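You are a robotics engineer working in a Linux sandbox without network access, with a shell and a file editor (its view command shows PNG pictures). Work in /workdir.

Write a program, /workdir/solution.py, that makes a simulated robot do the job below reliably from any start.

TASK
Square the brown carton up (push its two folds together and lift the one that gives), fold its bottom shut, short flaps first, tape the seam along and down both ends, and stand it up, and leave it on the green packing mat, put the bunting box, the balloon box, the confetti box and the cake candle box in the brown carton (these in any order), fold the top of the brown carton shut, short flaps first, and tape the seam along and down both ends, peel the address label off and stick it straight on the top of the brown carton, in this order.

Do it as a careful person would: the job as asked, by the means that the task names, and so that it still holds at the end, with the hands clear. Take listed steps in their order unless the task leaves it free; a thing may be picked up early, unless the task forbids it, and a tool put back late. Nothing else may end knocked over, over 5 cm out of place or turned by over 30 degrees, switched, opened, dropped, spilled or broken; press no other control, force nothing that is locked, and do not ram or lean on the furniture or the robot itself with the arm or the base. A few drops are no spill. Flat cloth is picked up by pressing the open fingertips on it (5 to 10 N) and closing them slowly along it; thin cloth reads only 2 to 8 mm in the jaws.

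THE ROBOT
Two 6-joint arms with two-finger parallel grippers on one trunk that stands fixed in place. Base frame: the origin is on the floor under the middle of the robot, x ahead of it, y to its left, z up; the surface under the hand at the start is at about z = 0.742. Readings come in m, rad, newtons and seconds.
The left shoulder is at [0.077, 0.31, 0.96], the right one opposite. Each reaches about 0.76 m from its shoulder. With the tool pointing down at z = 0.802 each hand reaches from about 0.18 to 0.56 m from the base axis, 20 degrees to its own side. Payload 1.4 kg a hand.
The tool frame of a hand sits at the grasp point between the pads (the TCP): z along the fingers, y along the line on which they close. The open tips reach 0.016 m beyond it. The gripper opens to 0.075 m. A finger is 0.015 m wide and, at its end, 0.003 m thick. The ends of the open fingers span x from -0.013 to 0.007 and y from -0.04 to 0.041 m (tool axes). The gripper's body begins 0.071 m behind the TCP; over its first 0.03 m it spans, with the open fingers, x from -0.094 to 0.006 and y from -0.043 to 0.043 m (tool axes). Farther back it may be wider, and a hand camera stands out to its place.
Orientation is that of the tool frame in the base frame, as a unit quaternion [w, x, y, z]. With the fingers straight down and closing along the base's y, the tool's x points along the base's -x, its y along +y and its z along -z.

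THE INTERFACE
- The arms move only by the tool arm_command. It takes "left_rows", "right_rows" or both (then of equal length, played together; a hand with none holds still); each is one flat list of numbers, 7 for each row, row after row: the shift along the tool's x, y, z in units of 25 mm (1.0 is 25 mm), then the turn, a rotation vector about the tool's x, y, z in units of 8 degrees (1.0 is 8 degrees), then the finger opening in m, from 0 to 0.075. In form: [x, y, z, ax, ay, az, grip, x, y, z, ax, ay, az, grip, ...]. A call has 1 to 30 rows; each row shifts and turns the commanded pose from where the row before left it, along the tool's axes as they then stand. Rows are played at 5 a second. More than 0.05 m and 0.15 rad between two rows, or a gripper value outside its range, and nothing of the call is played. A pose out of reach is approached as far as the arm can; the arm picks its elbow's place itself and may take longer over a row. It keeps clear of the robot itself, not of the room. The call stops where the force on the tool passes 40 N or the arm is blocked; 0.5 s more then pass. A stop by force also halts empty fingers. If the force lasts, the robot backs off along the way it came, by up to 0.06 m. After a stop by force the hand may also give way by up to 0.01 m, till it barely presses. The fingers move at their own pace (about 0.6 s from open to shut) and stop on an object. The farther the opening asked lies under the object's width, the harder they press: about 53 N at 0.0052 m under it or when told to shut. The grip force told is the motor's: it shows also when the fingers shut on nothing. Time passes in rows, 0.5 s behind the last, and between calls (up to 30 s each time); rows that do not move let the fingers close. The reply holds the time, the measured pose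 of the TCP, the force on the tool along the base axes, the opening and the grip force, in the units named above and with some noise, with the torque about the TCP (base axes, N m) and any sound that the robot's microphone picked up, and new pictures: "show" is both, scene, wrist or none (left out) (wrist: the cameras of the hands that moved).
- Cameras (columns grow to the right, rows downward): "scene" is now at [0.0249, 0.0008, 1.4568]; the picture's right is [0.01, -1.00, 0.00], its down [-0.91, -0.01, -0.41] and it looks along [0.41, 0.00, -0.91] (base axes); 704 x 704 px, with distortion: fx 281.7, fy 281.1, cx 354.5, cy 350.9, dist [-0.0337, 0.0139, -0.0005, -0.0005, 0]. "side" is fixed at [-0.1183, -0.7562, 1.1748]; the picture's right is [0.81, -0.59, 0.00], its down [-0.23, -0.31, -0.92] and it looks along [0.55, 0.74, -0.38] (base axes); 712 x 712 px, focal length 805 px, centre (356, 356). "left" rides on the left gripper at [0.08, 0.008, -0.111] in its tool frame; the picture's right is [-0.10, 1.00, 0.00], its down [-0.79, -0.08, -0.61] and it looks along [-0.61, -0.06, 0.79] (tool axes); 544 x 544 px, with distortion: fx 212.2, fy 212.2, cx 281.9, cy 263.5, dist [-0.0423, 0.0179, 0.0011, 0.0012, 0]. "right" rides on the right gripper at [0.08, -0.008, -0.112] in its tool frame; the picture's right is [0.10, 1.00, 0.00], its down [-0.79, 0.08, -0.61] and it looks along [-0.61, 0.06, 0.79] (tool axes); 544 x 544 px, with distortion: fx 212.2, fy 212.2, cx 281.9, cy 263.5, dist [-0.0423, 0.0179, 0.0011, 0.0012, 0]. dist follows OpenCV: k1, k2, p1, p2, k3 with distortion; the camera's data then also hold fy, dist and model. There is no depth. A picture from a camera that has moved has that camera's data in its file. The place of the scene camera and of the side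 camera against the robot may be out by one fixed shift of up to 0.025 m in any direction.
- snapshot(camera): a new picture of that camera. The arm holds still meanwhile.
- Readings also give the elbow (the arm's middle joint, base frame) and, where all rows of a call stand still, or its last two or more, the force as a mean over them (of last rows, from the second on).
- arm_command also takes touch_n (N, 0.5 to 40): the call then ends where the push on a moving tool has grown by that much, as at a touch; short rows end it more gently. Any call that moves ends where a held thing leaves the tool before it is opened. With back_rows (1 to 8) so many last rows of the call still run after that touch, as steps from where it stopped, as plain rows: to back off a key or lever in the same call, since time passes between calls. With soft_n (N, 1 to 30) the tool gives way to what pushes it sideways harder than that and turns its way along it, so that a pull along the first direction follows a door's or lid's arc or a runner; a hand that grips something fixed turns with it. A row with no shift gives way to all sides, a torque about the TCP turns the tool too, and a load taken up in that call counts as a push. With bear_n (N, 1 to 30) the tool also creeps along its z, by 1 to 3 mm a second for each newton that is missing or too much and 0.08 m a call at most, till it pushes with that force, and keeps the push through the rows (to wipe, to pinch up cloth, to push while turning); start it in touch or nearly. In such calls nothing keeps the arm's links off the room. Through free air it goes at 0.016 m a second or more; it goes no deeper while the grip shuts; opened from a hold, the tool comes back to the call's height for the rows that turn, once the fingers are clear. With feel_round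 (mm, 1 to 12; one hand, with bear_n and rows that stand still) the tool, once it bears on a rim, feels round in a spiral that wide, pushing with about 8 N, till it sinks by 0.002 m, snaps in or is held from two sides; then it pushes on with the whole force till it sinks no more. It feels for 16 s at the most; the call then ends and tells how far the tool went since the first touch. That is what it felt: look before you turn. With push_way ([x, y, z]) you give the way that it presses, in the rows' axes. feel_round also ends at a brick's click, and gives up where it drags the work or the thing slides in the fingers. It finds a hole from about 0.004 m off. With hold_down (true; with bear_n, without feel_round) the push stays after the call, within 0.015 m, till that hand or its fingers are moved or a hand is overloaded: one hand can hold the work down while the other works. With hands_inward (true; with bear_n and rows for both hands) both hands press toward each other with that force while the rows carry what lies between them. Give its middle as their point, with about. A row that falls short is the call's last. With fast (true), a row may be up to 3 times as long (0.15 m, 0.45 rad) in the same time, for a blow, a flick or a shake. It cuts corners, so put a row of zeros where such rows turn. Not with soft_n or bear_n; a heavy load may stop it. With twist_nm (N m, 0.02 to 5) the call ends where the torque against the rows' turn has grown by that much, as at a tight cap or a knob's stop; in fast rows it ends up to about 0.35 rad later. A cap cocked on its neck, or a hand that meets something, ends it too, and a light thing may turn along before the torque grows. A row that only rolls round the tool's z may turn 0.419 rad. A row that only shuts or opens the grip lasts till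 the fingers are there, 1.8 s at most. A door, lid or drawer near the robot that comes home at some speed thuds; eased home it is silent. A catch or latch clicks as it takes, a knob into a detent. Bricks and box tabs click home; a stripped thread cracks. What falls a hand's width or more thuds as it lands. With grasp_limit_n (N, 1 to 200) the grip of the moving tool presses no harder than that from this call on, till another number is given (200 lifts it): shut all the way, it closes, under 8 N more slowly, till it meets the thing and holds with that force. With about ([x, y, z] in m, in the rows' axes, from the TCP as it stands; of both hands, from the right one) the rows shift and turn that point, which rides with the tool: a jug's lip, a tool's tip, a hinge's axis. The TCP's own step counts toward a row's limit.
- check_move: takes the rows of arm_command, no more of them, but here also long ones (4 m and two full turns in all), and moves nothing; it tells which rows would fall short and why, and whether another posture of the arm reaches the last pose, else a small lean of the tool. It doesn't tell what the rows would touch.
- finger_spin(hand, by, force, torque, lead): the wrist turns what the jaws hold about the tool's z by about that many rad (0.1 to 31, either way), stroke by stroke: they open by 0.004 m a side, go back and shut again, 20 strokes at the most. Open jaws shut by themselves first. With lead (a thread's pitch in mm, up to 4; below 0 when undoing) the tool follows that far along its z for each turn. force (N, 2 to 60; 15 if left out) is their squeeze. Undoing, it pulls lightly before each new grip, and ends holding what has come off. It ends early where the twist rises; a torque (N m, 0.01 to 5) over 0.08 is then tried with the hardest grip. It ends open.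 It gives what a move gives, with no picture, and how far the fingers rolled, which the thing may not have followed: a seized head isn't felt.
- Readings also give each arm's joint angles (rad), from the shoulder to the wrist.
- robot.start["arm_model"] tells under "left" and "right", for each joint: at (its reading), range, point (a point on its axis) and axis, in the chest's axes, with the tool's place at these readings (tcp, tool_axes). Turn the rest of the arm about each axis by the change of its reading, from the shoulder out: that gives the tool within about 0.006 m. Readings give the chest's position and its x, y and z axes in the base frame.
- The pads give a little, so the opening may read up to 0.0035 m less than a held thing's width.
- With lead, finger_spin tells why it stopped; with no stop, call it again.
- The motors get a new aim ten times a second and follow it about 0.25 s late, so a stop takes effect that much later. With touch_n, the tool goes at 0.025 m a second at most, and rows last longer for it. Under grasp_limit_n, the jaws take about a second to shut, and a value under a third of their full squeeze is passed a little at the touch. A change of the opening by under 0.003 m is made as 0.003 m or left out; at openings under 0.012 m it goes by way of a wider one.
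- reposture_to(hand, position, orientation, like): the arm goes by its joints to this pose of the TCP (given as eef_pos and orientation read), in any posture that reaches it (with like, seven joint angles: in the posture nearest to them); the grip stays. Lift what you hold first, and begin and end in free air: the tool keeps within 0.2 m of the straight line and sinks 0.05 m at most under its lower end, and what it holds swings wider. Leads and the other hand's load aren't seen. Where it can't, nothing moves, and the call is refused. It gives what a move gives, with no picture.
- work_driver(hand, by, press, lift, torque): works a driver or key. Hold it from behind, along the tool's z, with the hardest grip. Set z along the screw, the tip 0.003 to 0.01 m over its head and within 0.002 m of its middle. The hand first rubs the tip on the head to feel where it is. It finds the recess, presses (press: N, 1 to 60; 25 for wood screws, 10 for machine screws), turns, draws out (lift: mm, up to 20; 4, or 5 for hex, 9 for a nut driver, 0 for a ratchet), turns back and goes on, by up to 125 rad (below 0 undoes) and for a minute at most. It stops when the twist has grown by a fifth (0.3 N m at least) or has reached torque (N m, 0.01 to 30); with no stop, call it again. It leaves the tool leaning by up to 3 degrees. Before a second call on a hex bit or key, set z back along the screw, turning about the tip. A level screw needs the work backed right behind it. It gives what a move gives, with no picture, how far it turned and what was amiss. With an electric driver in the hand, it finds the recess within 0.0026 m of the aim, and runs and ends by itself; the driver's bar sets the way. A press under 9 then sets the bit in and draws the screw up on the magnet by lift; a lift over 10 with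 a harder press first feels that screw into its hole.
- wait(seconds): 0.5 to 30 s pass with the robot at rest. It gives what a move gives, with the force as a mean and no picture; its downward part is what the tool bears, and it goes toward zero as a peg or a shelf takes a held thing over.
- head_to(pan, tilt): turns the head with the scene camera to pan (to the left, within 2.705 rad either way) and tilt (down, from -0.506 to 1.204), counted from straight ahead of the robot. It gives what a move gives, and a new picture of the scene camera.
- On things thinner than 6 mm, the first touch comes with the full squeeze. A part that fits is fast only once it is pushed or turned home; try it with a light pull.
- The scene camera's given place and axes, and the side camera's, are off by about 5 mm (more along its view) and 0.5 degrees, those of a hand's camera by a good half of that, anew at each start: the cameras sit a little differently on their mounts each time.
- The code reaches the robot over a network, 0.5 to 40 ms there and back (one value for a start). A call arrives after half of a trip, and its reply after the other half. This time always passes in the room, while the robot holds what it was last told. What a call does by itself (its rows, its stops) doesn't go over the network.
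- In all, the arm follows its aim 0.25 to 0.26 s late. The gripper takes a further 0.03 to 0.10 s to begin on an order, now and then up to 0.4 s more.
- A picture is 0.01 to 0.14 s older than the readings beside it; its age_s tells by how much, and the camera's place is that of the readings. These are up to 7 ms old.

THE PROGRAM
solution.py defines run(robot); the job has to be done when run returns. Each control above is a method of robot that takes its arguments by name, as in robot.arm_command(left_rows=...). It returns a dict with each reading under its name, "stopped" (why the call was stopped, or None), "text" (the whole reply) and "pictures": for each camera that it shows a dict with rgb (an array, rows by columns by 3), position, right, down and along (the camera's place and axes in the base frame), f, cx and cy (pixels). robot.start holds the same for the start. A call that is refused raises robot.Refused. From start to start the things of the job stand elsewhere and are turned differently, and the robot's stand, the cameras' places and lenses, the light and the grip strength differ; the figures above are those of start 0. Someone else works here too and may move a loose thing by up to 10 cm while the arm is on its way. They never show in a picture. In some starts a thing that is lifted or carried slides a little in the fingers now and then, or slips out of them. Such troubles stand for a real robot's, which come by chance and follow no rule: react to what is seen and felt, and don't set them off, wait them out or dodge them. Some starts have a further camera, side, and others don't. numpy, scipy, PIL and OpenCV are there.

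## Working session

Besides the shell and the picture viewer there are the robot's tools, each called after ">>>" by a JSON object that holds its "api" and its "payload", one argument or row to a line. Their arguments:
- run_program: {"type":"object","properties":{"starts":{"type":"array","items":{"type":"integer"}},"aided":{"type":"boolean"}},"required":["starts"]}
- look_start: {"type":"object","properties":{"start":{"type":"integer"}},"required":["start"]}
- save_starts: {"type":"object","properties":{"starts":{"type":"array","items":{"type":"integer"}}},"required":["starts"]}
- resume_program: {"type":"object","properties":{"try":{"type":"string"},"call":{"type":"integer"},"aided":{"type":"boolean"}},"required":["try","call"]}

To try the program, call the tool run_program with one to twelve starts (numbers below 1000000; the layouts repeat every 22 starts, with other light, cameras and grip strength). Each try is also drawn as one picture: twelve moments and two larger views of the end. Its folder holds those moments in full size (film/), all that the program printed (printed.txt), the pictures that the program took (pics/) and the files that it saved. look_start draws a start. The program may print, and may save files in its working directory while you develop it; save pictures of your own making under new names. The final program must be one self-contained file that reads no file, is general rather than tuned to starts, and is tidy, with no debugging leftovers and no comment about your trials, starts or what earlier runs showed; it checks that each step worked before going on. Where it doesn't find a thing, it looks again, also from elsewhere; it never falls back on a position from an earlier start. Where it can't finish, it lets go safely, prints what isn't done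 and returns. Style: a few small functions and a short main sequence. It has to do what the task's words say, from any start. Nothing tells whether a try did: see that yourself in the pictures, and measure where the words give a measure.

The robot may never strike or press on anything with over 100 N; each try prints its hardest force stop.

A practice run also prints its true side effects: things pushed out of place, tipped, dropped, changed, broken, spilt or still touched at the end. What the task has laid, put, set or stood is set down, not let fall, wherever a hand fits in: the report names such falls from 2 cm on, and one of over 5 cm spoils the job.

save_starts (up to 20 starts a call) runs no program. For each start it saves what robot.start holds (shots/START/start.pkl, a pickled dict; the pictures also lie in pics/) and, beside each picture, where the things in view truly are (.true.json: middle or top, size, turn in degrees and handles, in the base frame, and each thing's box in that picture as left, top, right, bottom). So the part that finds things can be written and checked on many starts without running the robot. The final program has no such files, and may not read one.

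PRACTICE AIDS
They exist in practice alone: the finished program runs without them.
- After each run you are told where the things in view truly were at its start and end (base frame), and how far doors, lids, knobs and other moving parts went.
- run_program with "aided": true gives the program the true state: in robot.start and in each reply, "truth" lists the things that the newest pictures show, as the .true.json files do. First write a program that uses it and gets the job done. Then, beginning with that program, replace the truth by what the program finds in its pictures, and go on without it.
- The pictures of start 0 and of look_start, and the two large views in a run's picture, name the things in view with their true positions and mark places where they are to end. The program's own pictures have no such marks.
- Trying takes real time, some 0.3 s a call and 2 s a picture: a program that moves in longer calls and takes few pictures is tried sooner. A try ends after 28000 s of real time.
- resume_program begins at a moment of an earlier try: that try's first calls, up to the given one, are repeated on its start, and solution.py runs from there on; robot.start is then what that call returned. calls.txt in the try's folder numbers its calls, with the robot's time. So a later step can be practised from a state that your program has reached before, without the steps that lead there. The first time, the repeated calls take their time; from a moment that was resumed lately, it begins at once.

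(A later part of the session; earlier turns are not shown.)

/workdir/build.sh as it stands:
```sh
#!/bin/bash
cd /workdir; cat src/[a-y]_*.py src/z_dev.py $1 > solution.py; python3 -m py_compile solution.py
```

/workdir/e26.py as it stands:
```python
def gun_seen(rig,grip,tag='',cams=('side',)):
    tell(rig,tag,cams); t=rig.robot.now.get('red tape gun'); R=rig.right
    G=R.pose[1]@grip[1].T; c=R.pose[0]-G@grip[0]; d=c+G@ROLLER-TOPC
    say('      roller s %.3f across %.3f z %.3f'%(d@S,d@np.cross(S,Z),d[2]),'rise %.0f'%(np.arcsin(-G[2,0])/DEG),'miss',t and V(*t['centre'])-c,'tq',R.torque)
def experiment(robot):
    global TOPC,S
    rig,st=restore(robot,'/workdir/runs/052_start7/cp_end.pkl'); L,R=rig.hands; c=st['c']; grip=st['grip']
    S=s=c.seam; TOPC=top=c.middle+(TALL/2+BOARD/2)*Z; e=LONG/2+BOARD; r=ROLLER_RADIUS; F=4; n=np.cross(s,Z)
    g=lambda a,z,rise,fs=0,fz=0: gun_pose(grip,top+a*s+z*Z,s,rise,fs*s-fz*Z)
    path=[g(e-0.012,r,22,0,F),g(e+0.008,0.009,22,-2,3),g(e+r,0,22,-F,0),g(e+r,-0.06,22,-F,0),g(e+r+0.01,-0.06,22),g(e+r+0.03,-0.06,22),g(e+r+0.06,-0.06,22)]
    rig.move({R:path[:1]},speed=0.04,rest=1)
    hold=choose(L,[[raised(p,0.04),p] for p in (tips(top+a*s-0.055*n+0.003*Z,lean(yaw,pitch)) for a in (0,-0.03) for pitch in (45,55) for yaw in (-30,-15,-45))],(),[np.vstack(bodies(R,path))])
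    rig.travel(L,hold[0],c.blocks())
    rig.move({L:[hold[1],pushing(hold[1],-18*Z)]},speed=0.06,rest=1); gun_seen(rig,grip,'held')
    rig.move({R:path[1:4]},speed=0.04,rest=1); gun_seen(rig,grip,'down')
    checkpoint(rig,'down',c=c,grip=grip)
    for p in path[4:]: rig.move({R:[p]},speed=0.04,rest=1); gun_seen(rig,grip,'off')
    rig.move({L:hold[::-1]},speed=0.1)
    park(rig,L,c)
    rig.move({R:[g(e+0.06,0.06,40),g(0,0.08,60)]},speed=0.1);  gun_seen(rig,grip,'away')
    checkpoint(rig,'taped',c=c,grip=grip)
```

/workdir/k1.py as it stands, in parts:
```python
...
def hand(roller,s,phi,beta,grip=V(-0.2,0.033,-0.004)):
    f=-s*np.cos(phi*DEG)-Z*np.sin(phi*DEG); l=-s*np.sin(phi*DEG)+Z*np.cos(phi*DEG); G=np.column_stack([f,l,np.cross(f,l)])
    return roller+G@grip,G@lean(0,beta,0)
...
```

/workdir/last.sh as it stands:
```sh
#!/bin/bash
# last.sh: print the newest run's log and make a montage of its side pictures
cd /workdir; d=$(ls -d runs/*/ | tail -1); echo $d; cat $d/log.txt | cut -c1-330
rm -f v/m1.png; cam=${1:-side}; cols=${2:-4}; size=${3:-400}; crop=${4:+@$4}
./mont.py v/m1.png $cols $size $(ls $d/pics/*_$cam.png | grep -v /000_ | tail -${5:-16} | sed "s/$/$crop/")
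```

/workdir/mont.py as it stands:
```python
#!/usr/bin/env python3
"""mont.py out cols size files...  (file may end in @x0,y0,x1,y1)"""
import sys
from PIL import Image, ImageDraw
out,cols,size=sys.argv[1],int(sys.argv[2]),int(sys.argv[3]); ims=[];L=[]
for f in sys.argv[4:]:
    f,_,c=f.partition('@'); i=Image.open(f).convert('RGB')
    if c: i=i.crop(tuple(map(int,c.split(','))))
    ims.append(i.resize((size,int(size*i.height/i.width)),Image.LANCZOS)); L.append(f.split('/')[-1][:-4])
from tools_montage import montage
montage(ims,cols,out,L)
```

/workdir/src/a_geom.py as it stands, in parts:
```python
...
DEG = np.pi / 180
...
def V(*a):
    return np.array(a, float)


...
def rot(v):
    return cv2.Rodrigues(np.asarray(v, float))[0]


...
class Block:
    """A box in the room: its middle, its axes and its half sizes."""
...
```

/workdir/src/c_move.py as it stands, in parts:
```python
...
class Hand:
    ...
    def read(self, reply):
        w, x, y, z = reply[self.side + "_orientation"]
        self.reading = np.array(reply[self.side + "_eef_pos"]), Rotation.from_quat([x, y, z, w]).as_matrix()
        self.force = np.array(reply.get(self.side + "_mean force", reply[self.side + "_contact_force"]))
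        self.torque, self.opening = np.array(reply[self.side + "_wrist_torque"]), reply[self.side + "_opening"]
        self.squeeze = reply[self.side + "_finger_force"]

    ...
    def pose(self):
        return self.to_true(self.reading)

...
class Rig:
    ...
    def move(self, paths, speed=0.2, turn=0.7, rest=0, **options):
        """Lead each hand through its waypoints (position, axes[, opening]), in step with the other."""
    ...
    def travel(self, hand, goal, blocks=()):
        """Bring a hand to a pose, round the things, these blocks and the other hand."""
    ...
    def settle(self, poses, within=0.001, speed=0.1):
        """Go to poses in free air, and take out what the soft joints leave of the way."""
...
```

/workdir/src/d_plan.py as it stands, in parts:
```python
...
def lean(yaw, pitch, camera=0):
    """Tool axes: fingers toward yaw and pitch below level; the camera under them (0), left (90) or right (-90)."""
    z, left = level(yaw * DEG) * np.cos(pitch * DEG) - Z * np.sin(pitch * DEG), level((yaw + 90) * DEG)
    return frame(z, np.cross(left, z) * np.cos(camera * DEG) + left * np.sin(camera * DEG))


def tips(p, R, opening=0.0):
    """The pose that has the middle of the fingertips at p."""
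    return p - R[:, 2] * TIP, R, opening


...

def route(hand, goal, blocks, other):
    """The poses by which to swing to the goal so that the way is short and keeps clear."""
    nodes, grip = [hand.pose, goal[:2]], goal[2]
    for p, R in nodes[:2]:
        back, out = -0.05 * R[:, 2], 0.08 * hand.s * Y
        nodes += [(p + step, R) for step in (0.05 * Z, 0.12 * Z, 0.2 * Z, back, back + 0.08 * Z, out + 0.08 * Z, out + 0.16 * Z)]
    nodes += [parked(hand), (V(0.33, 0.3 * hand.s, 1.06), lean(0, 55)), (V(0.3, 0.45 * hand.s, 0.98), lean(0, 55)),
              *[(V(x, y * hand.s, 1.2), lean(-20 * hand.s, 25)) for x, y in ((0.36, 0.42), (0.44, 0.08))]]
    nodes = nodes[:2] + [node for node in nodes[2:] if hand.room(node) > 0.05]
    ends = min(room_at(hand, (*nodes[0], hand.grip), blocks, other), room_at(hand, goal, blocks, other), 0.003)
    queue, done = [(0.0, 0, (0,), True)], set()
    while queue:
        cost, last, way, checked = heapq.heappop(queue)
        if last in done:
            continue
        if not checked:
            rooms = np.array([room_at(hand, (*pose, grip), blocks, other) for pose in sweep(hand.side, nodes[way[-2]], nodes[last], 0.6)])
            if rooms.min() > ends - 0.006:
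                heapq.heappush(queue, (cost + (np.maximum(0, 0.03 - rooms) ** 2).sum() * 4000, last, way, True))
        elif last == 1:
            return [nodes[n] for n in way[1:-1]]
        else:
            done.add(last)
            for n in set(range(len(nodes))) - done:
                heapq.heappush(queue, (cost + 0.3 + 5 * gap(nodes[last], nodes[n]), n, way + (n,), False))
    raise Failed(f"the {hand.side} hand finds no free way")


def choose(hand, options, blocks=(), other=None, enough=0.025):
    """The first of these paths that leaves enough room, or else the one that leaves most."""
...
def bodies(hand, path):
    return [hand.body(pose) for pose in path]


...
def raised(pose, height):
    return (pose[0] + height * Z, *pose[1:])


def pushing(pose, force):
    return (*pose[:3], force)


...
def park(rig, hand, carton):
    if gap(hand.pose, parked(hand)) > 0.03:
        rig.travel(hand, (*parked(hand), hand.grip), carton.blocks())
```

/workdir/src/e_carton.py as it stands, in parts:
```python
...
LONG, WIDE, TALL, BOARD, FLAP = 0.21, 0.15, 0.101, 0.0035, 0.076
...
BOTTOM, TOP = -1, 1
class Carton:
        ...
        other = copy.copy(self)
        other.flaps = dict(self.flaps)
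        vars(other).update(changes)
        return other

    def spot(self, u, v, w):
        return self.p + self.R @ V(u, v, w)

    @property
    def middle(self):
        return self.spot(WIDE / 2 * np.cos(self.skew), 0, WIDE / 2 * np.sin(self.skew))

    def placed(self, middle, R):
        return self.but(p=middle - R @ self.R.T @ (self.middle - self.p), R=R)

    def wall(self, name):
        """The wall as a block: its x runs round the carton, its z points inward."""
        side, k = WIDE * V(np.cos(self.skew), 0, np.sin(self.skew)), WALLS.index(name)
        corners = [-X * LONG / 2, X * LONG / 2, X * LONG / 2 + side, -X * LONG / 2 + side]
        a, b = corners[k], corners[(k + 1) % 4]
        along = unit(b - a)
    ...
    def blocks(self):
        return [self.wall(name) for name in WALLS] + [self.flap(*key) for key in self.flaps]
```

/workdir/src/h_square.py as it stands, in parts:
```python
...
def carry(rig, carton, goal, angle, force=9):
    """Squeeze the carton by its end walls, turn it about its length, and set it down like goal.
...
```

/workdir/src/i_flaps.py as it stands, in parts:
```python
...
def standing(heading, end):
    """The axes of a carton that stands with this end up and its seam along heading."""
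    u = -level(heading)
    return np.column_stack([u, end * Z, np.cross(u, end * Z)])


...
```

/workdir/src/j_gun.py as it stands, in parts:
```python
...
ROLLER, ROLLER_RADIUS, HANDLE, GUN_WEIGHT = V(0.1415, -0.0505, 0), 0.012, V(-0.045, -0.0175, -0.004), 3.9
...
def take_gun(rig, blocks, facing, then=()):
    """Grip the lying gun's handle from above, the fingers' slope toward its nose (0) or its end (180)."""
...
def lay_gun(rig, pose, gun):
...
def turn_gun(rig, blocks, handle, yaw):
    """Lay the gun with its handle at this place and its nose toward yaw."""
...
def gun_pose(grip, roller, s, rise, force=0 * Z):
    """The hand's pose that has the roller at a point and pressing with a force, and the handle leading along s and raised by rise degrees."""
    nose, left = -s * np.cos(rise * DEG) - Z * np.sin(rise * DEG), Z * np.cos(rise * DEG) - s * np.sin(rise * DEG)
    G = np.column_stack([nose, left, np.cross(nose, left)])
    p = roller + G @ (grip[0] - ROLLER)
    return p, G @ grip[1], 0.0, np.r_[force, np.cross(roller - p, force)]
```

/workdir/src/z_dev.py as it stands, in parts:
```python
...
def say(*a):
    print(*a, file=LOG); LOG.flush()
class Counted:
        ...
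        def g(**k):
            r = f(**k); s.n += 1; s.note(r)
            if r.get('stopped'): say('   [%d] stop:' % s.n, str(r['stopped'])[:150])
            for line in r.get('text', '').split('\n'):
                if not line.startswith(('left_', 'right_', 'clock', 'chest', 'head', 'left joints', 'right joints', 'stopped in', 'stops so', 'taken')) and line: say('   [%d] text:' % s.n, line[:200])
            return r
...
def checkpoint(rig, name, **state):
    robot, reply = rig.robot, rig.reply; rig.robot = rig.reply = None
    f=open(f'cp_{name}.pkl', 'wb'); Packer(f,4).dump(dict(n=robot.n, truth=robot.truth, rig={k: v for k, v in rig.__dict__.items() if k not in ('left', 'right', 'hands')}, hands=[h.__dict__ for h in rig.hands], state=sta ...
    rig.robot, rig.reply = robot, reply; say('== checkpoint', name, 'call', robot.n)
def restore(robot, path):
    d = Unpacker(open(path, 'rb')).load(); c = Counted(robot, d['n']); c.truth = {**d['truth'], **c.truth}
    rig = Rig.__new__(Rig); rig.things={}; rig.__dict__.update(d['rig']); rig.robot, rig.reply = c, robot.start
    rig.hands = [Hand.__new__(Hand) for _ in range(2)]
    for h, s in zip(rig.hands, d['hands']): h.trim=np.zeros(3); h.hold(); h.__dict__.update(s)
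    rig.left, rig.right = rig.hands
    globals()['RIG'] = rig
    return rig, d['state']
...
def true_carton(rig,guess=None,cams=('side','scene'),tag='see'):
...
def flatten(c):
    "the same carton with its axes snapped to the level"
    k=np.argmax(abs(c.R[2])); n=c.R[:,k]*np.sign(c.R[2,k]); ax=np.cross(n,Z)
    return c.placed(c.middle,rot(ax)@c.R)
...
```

View /workdir/v/m1.png

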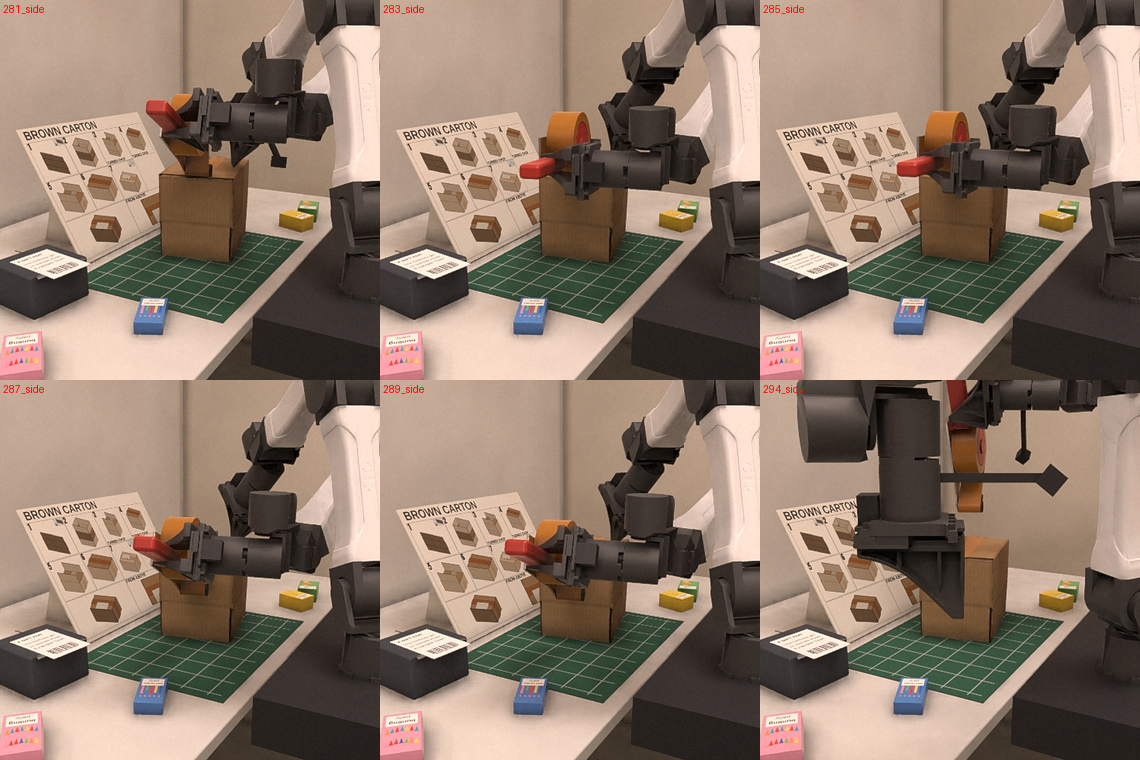

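```bash
cd /workdir && python3 - <<'E'
s=open('e26.py').read()
s=s.replace("g(e+0.008,0.009,22,-2,3),g(e+r,0,22,-F,0),g(e+r,-0.06,22,-F,0),g(e+r+0.01,-0.06,22),g(e+r+0.03,-0.06,22),g(e+r+0.06,-0.06,22)]",
"g(e+0.002,r,22,0,3),g(e+0.011,0.008,22,0,1.5),g(e+r+0.002,-0.003,22),g(e+r,-0.01,22,-F,0),g(e+r,-0.06,22,-F,0),g(e+r+0.01,-0.06,22),g(e+r+0.03,-0.06,22),g(e+r+0.06,-0.06,22),g(e+r+0.09,-0.06,22)]")
s=s.replace("path[1:4]","path[1:6]").replace("path[4:]","path[6:]").replace("    park(rig,L,c)\n","    rig.travel(L,(V(0.36,0.42,1.2),lean(-20,25),0.0),c.blocks())\n")
s=s.replace("rig.move({R:[g(e+0.06,0.06,40),g(0,0.08,60)]},speed=0.1);","rig.move({R:[g(e+0.1,-0.06,45)]}); gun_seen(rig,grip,'tip'); rig.move({R:[g(e+0.06,0.06,40),g(0,0.08,60)]},speed=0.1);")
open('e26.py','w').write(s)
E
./build.sh e26.py && ./dry.py
```

```text
EXC
   choose left 0.032 [ 0.612 -0.354 -0.707] [-0.612  0.354 -0.707] 
== checkpoint down call 232
Traceback (most recent call last):
  File "solution.py", line 1099, in run
    try: experiment(robot)
  File "solution.py", line 1207, in experiment
    for p in path[6:]: rig.move({R:[p]},speed=0.04,rest=1); gun_seen(rig,grip,'off')
  File "solution.py", line 1186, in move
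    if not STEP or n<8 or DRY: return _move(rig,paths,**o)
  File "solution.py", line 404, in move
    raise Failed(f"a move of the {hand.side} hand is out of reach")
Failed: a move of the right hand is out of reach
```

```bash
cd /workdir && sed -i 's/,g(e+r+0.09,-0.06,22)\]/]/; s/g(e+0.1,-0.06,45)/g(e+0.07,-0.06,45)/' e26.py && ./build.sh e26.py && ./dry.py
```

```text
   choose left 0.032 [ 0.612 -0.354 -0.707] [-0.612  0.354 -0.707] 
== checkpoint down call 232
== checkpoint taped call 244
```

>>> {"api": "resume_program", "payload": {
  "try": "052_start7",
  "call": 226,
  "aided": true
}}

```text
start 7: the program ran to its end; ended at 381 s after 18 calls; force stops 0; side effects: post gun is still touched; picture: runs/054_start7/film.png
truly, at the start (base frame, m): brown carton middle [0.454, 0.11, 0.744], turned -88.0 degrees; green packing mat top [0.435, 0.05, 0.742], turned -90.0 degrees; bunting box middle [0.458, 0.515, 0.755], turned 44.0 degrees; brown carton inside top [0.41, 0.109, 0.82], turned -88.0 degrees; balloon box middle [0.323, -0.36, 0.758], turned -169.0 degrees; confetti box middle [0.325, -0.263, 0.757], turned -109.0 degrees; cake candle box middle [0.379, 0.318, 0.751], turned 25.0 degrees; address label middle [0.562, 0.345, 0.816], turned -98.0 degrees; brown carton back bottom flap middle [0.37, -0.042, 0.753], turned to 0.0 degrees (shut 90.0, open 0.0); brown carton left bottom flap middle [0.369, 0.138, 0.75], turned to 0.0 degrees (shut 90.0, open 0.0); brown carton right bottom flap middle [0.374, -0.072, 0.746], turned to -0.0 degrees (shut 90.0, open 0.0); brown carton front bottom flap middle [0.366, 0.107, 0.744], turned to 0.0 degrees (shut 90.0, open 0.0); brown carton left wall middle [0.454, 0.14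, 0.75], turned to 2.0 degrees (shut 90.0, open 0.0); brown carton back wall middle [0.459, -0.04, 0.753], turned to 178.0 degrees (shut 90.0, open 0.0); brown carton left top flap middle [0.539, 0.142, 0.75], turned to 0.0 degrees (shut 90.0, open 0.0); label feeder middle [0.588, 0.341, 0.777], turned -98.0 degrees
truly, at the end (base frame, m): brown carton middle [0.394, -0.065, 0.868], turned -75.0 degrees; green packing mat top [0.435, 0.05, 0.742], turned -90.0 degrees; bunting box middle [0.458, 0.515, 0.755], turned 44.0 degrees; brown carton inside top [0.468, -0.045, 0.913], turned -75.0 degrees; balloon box middle [0.323, -0.36, 0.758], turned -169.0 degrees; confetti box middle [0.325, -0.263, 0.757], turned -109.0 degrees; cake candle box middle [0.379, 0.318, 0.751], turned 25.0 degrees; address label middle [0.562, 0.345, 0.816], turned -98.0 degrees; red tape gun middle [0.459, -0.022, 1.152], turned -76.0 degrees; brown carton left bottom flap middle [0.45, 0.018, 0.915], turned to 90.0 degrees (shut 90.0, open 0.0); brown carton front bottom flap middle [0.43, -0.055, 0.919], turned to 90.3 degrees (shut 90.0, open 0.0); brown carton back bottom flap middle [0.507, -0.042, 0.919], turned to 90.3 degrees (shut 90.0, open 0.0); brown carton left wall middle [0.442, 0.055, 0.868], turned to 87.4 degrees (shut 90.0, open 0.0); brown carton back wall middle [0.544, -0.032, 0.868], turned to 92.6 degrees (shut 90.0, open 0.0); brown carton left top flap middle [0.442, 0.055, 0.784], turned to -0.0 degrees (shut 90.0, open 0.0); brown carton back top flap middle [0.543, -0.033, 0.78], turned to 1.4 degrees (shut 90.0, open 0.0)
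truly, parts that move: brown carton back bottom flap turns from 90 (shut) to 0 (open) degrees: 0 at the start, 0 to 90.3 on the way, 90.3 at the end; brown carton left bottom flap turns from 90 (shut) to 0 (open) degrees: 0 at the start, 0 to 90 on the way, 90 at the end; brown carton right bottom flap turns from 90 (shut) to 0 (open) degrees: -0 at the start, -0 to 90 on the way, 90 at the end; brown carton front bottom flap turns from 90 (shut) to 0 (open) degrees: 0 at the start, 0 to 90.3 on the way, 90.3 at the end; brown carton left wall turns from 90 (shut) to 0 (open) degrees: 2 at the start, 2 to 87.4 on the way, 87.4 at the end; brown carton back wall turns from 90 (shut) to 0 (open) degrees: 178 at the start, 92.6 to 178 on the way, 92.6 at the end; brown carton left top flap turns from 90 (shut) to 0 (open) degrees: 0 at the start, 0 to 0 on the way, -0 at the end; brown carton right wall turns from 90 (shut) to 0 (open) degrees: 87.4 at the start, 87.4 to 87.4 on the way, 87.4 at the end
```

```bash
cd /workdir && sed -i "s/ bB=90 fB=90 lB=90//" runs/054*/log.txt; ./last.sh side 3 380 220,180,520,480 3
```

```text
runs/054_start7/
   choose left 0.032 [ 0.612 -0.354 -0.707] [-0.612  0.354 -0.707] 
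[230] held L [ 0.402 -0.053  0.928] [ 1. -1. 19.] R [0.406 0.2   1.036] [-0. -1. -1.] C [0.394, -0.065, 0.868] y-75.0 t90 bB=90 fB=90 fT=2 lB=90 lwall=87 rB=90 rwall=87
      roller s 0.097 across 0.002 z 0.013 rise 23 miss [-0.002  0.001 -0.002] tq [-0.33 -0.03  0.06]
   [231] text: heard: rip, rip
[232] down L [ 0.402 -0.053  0.928] [-0. -0. 20.] R [0.401 0.221 0.967] [-1.  6. -3.] C [0.394, -0.065, 0.868] y-75.0 t90 bB=90 fB=90 fT=2 lB=90 lwall=87 rB=90 rwall=87
      roller s 0.116 across -0.000 z -0.053 rise 22 miss [-0.004  0.003 -0.001] tq [ 0.59  0.17 -0.03]
== checkpoint down call 232
[234] off L [ 0.402 -0.053  0.928] [ 0. -0. 21.] R [0.398 0.233 0.967] [-1. -2. -4.] C [0.394, -0.065, 0.868] y-75.0 t90 bB=90 fB=90 fT=2 lB=90 lwall=87 rB=90 rwall=87
      roller s 0.130 across 0.001 z -0.055 rise 22 miss [-0.001  0.    -0.002] tq [0.24 0.05 0.  ]
[236] off L [ 0.402 -0.053  0.928] [ 1. -0. 20.] R [0.393 0.252 0.967] [-1. -3. -4.] C [0.394, -0.065, 0.868] y-75.0 t90 bB=90 fB=90 fT=2 lB=90 lwall=87 rB=90 rwall=87
      roller s 0.151 across 0.003 z -0.055 rise 23 miss [-0.001  0.    -0.003] tq [ 0.3   0.05 -0.03]
[238] off L [ 0.403 -0.054  0.928] [ 0.  0. 19.] R [0.385 0.282 0.968] [-0. -4. -4.] C [0.394, -0.065, 0.868] y-75.0 t90 bB=90 fB=90 fT=2 lB=90 lwall=87 rB=90 rwall=87
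      roller s 0.182 across 0.002 z -0.055 rise 23 miss [-0.001 -0.    -0.003] tq [0.31 0.06 0.05]
[242] tip L [0.362 0.42  1.201] [0. 0. 0.] R [0.399 0.23  1.018] [ 1.  4. -4.] C [0.394, -0.065, 0.868] y-75.0 t90 lwall=87
      roller s 0.179 across 0.000 z -0.058 rise 45 miss [-0.002  0.001 -0.004] tq [ 0.22  0.01 -0.03]
   [243] text: heard: snap
[244] away L [0.362 0.42  1.201] [1. 1. 1.] R [0.455 0.013 1.185] [ 1.  2. -4.] C [0.394, -0.065, 0.868] y-75.0 t90 lwall=87 rB=90 rwall=87
      roller s 0.000 across 0.003 z 0.086 rise 61 miss [-0.002  0.002 -0.002] tq [ 0.21 -0.02 -0.01]
== checkpoint taped call 244
```

View /workdir/v/m1.png

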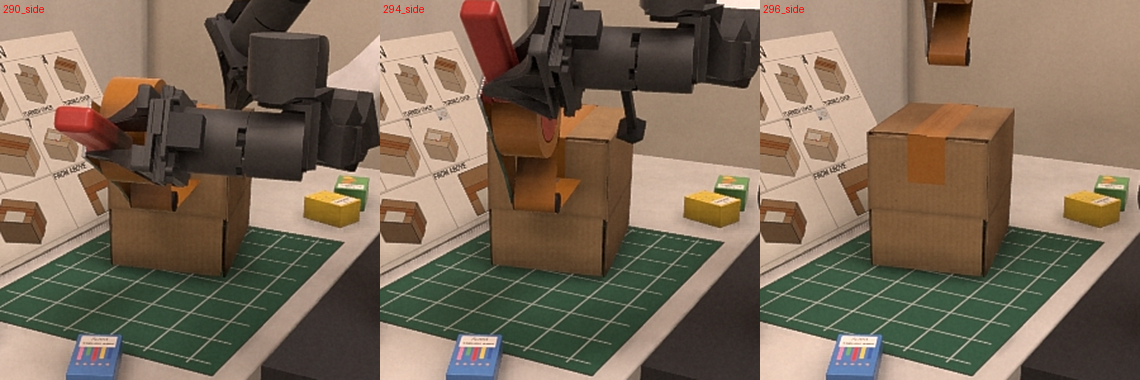

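```bash
cd /workdir && cat >> src/j_gun.py <<'E'


def tape(rig, carton):
    """Roll one strip up the right wall, along the seam and down the left wall; the left hand starts on the two long flaps."""
    left, right = rig.hands
    s, top, blocks, things = carton.seam, carton.top, carton.blocks(), list(rig.things.values())
    end, r, depth, force = LONG / 2 + BOARD, ROLLER_RADIUS, 0.068, 4.5
    gun, facing = rig.things["gun"], left.pose[1]

    def hold(along, force, height=0.004):
        return pushing(tips(top + along * s + height * Z, facing, 0.034), -force * Z)

    def roll(along, height, rise, onward=0.0, down=0.0):
        return gun_pose(grip, top + along * s + height * Z, s, rise, force * (onward * s - down * Z))

    def last_wall(rise):
        return [roll(end - 0.012, r, rise, 0, 1), roll(end + 0.002, r, rise, 0, 0.7), roll(end + 0.011, 0.008, rise, 0, 0.35),
                roll(end + r + 0.002, -0.003, rise), roll(end + r, -0.01, rise, -1), roll(end + r, -depth - 0.005, rise, -1),
                roll(end + r + 0.02, -depth, rise)]

    rig.move({left: [hold(0.08, 9), hold(0, 9), hold(0, 20)]}, speed=0.06)
    lying, grip = take_gun(rig, blocks, 180)
    rig.move({right: [raised(lying[0], 0.1)]}, speed=0.1)
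    ready = roll(-end - 0.04, -depth, 90)
    rig.travel(right, ready[:3], blocks)
    rig.settle({right: ready}, within=0.002)
    rig.move({right: [roll(-end - r, -depth, 95), roll(-end - r, -depth, 95, 1)]}, speed=0.04, rest=2)
    rig.move({right: [roll(-end - r, 0, 90, 1), roll(-end - 0.008, 0.009, 88, 0.7, 0.35), roll(0.008 - end, r, 84, 0.25, 0.7),
                      roll(0.03 - end, r, 75, 0, 1)]}, speed=0.04)
    rig.move({right: [roll(-0.04, r, 70, 0, 1), roll(0, r, 70, 0, 1.4)], left: [hold(0.05, 9), hold(0.095, 9)]}, speed=0.04)
    rig.move({left: [hold(0.1, 0, 0.01), hold(0.2, 0)]}, speed=0.1)
    rig.travel(left, overhead(left), blocks)
    finish = choose(right, [last_wall(rise) for rise in (22, 27, 32)], things, enough=0.02)
    rig.move({right: finish[:1]}, speed=0.04)
    spots = [top + along * s + 0.055 * np.cross(Z, s) + 0.003 * Z for along in (0, -0.03)]
    above, press = choose(left, [[raised(tips(spot, lean(yaw, pitch)), h) for h in (0.04, 0)]
                                 for spot, pitch, yaw in product(spots, (45, 55), (-30, -15, -45))], (), [np.vstack(bodies(right, finish))])
    rig.travel(left, above, blocks)
    rig.move({left: [press, pushing(press, -18 * Z)]}, speed=0.06, rest=1)
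    rig.move({right: finish[1:]}, speed=0.04)
    rig.move({left: [press, above]}, speed=0.1)
    rig.travel(left, overhead(left), blocks)
    rig.move({right: [roll(end + 0.045, -depth - 0.005, 52), roll(end + 0.05, 0.07, 55), roll(0, 0.07, 65)]}, speed=0.1)
    rig.travel(right, raised(lying[0], 0.06), blocks)
    rig.move({right: [raised(lying[0], 0.004)]}, speed=0.06)
    lay_gun(rig, lying[0], gun)
E
python3 - <<'E'
s=open('/workdir/src/e_carton.py').read()
s=s.replace('''    def placed(''','''    @property
    def top(self):
        return self.middle + (TALL + BOARD) / 2 * Z

    def placed(''')
open('/workdir/src/e_carton.py','w').write(s)
s=open('/workdir/src/d_plan.py').read()
s=s.replace("*[(V(x, y * hand.s, 1.2), lean(-20 * hand.s, 25)) for x, y in ((0.36, 0.42), (0.44, 0.08))]]","overhead(hand)[:2], overhead(hand, 0.44, 0.08)[:2]]")
s=s.replace('''def route(''','''def overhead(hand, x=0.36, y=0.42):
    return V(x, y * hand.s, 1.2), lean(-20 * hand.s, 25), 0.0


def route(''')
open('/workdir/src/d_plan.py','w').write(s)
E
cat > e27.py <<'E'
def experiment(robot):
    global STEP
    rig,st=restore(robot,'/workdir/runs/049_start7/cp_long.pkl'); L,R=rig.hands; c=st['c']; m=rig.mat
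    rig.things={k:b for k,b in rig.things.items() if b.half[0]<0.15 or k=='board'}
    rig.things['gun']=g=Block(V(0.564,-0.331,0.769),rot(14*DEG*Z),V(0.1535,0.0625,0.029)); h=g.p+g.R@HANDLE
    turn_gun(rig,c.blocks(),V(0.47,-0.38,h[2]),-85*DEG)
    tape(rig,c); c=flatten(true_carton(rig,c)); say(rig.robot.now.get('red tape gun'),rig.things['gun'].p)
    checkpoint(rig,'taped',c=c)
    g=c.placed(V(0.47,-0.02,m[2]+TALL/2+BOARD/2),standing(100*DEG,TOP)@rot(np.pi*Y)); say(g.R,c.R)
    for a in (np.pi,-np.pi):
        try: carry(rig,c,g,a); break
        except Failed as e: say(e)
    c=flatten(true_carton(rig,g)); checkpoint(rig,'upright',c=c)
E
./build.sh e27.py && ./dry.py
```

```text
   choose right 0.040 [ 0.  0. -1.] [-0.97  -0.242 -0.   ] 
   gun grip 0.0
   choose right 0.047 [-0.  0. -1.] [ 0.087 -0.996 -0.   ] 
   gun grip 0.0
   choose right 0.048 [0.967 0.253 0.   ] [ 0.235 -0.897 -0.375] 
   choose left 0.032 [ 0.612 -0.354 -0.707] [-0.612  0.354 -0.707] 
None [ 0.491 -0.423  0.769]
== checkpoint taped call 228
 [ 0.985  0.     0.174]
 [ 0.     1.     0.   ]] [[ 0.253 -0.     0.967]
 [-0.967  0.     0.253]
 [-0.    -1.     0.   ]]
   choose left -2.740 [ 0.605 -0.654  0.455] [0.395 0.742 0.542] reach@15 -2.740, J4@0 -2.069, plinth/ball35@5 0.017
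   choose right -2.953 [0.447 0.879 0.166] [ 0.858 -0.474  0.198] reach@9 -2.953, J6@4 -1.883, J4@13 -1.768
neither hand has room
   choose left -2.740 [ 0.605 -0.654  0.455] [0.395 0.742 0.542] reach@15 -2.740, J4@5 -2.084, plinth/ball35@10 -0.004
   choose right -3.169 [0.468 0.884 0.   ] [ 0.884 -0.468  0.   ] reach@8 -3.169, J4@14 -3.130
neither hand has room
== checkpoint upright call 228
```

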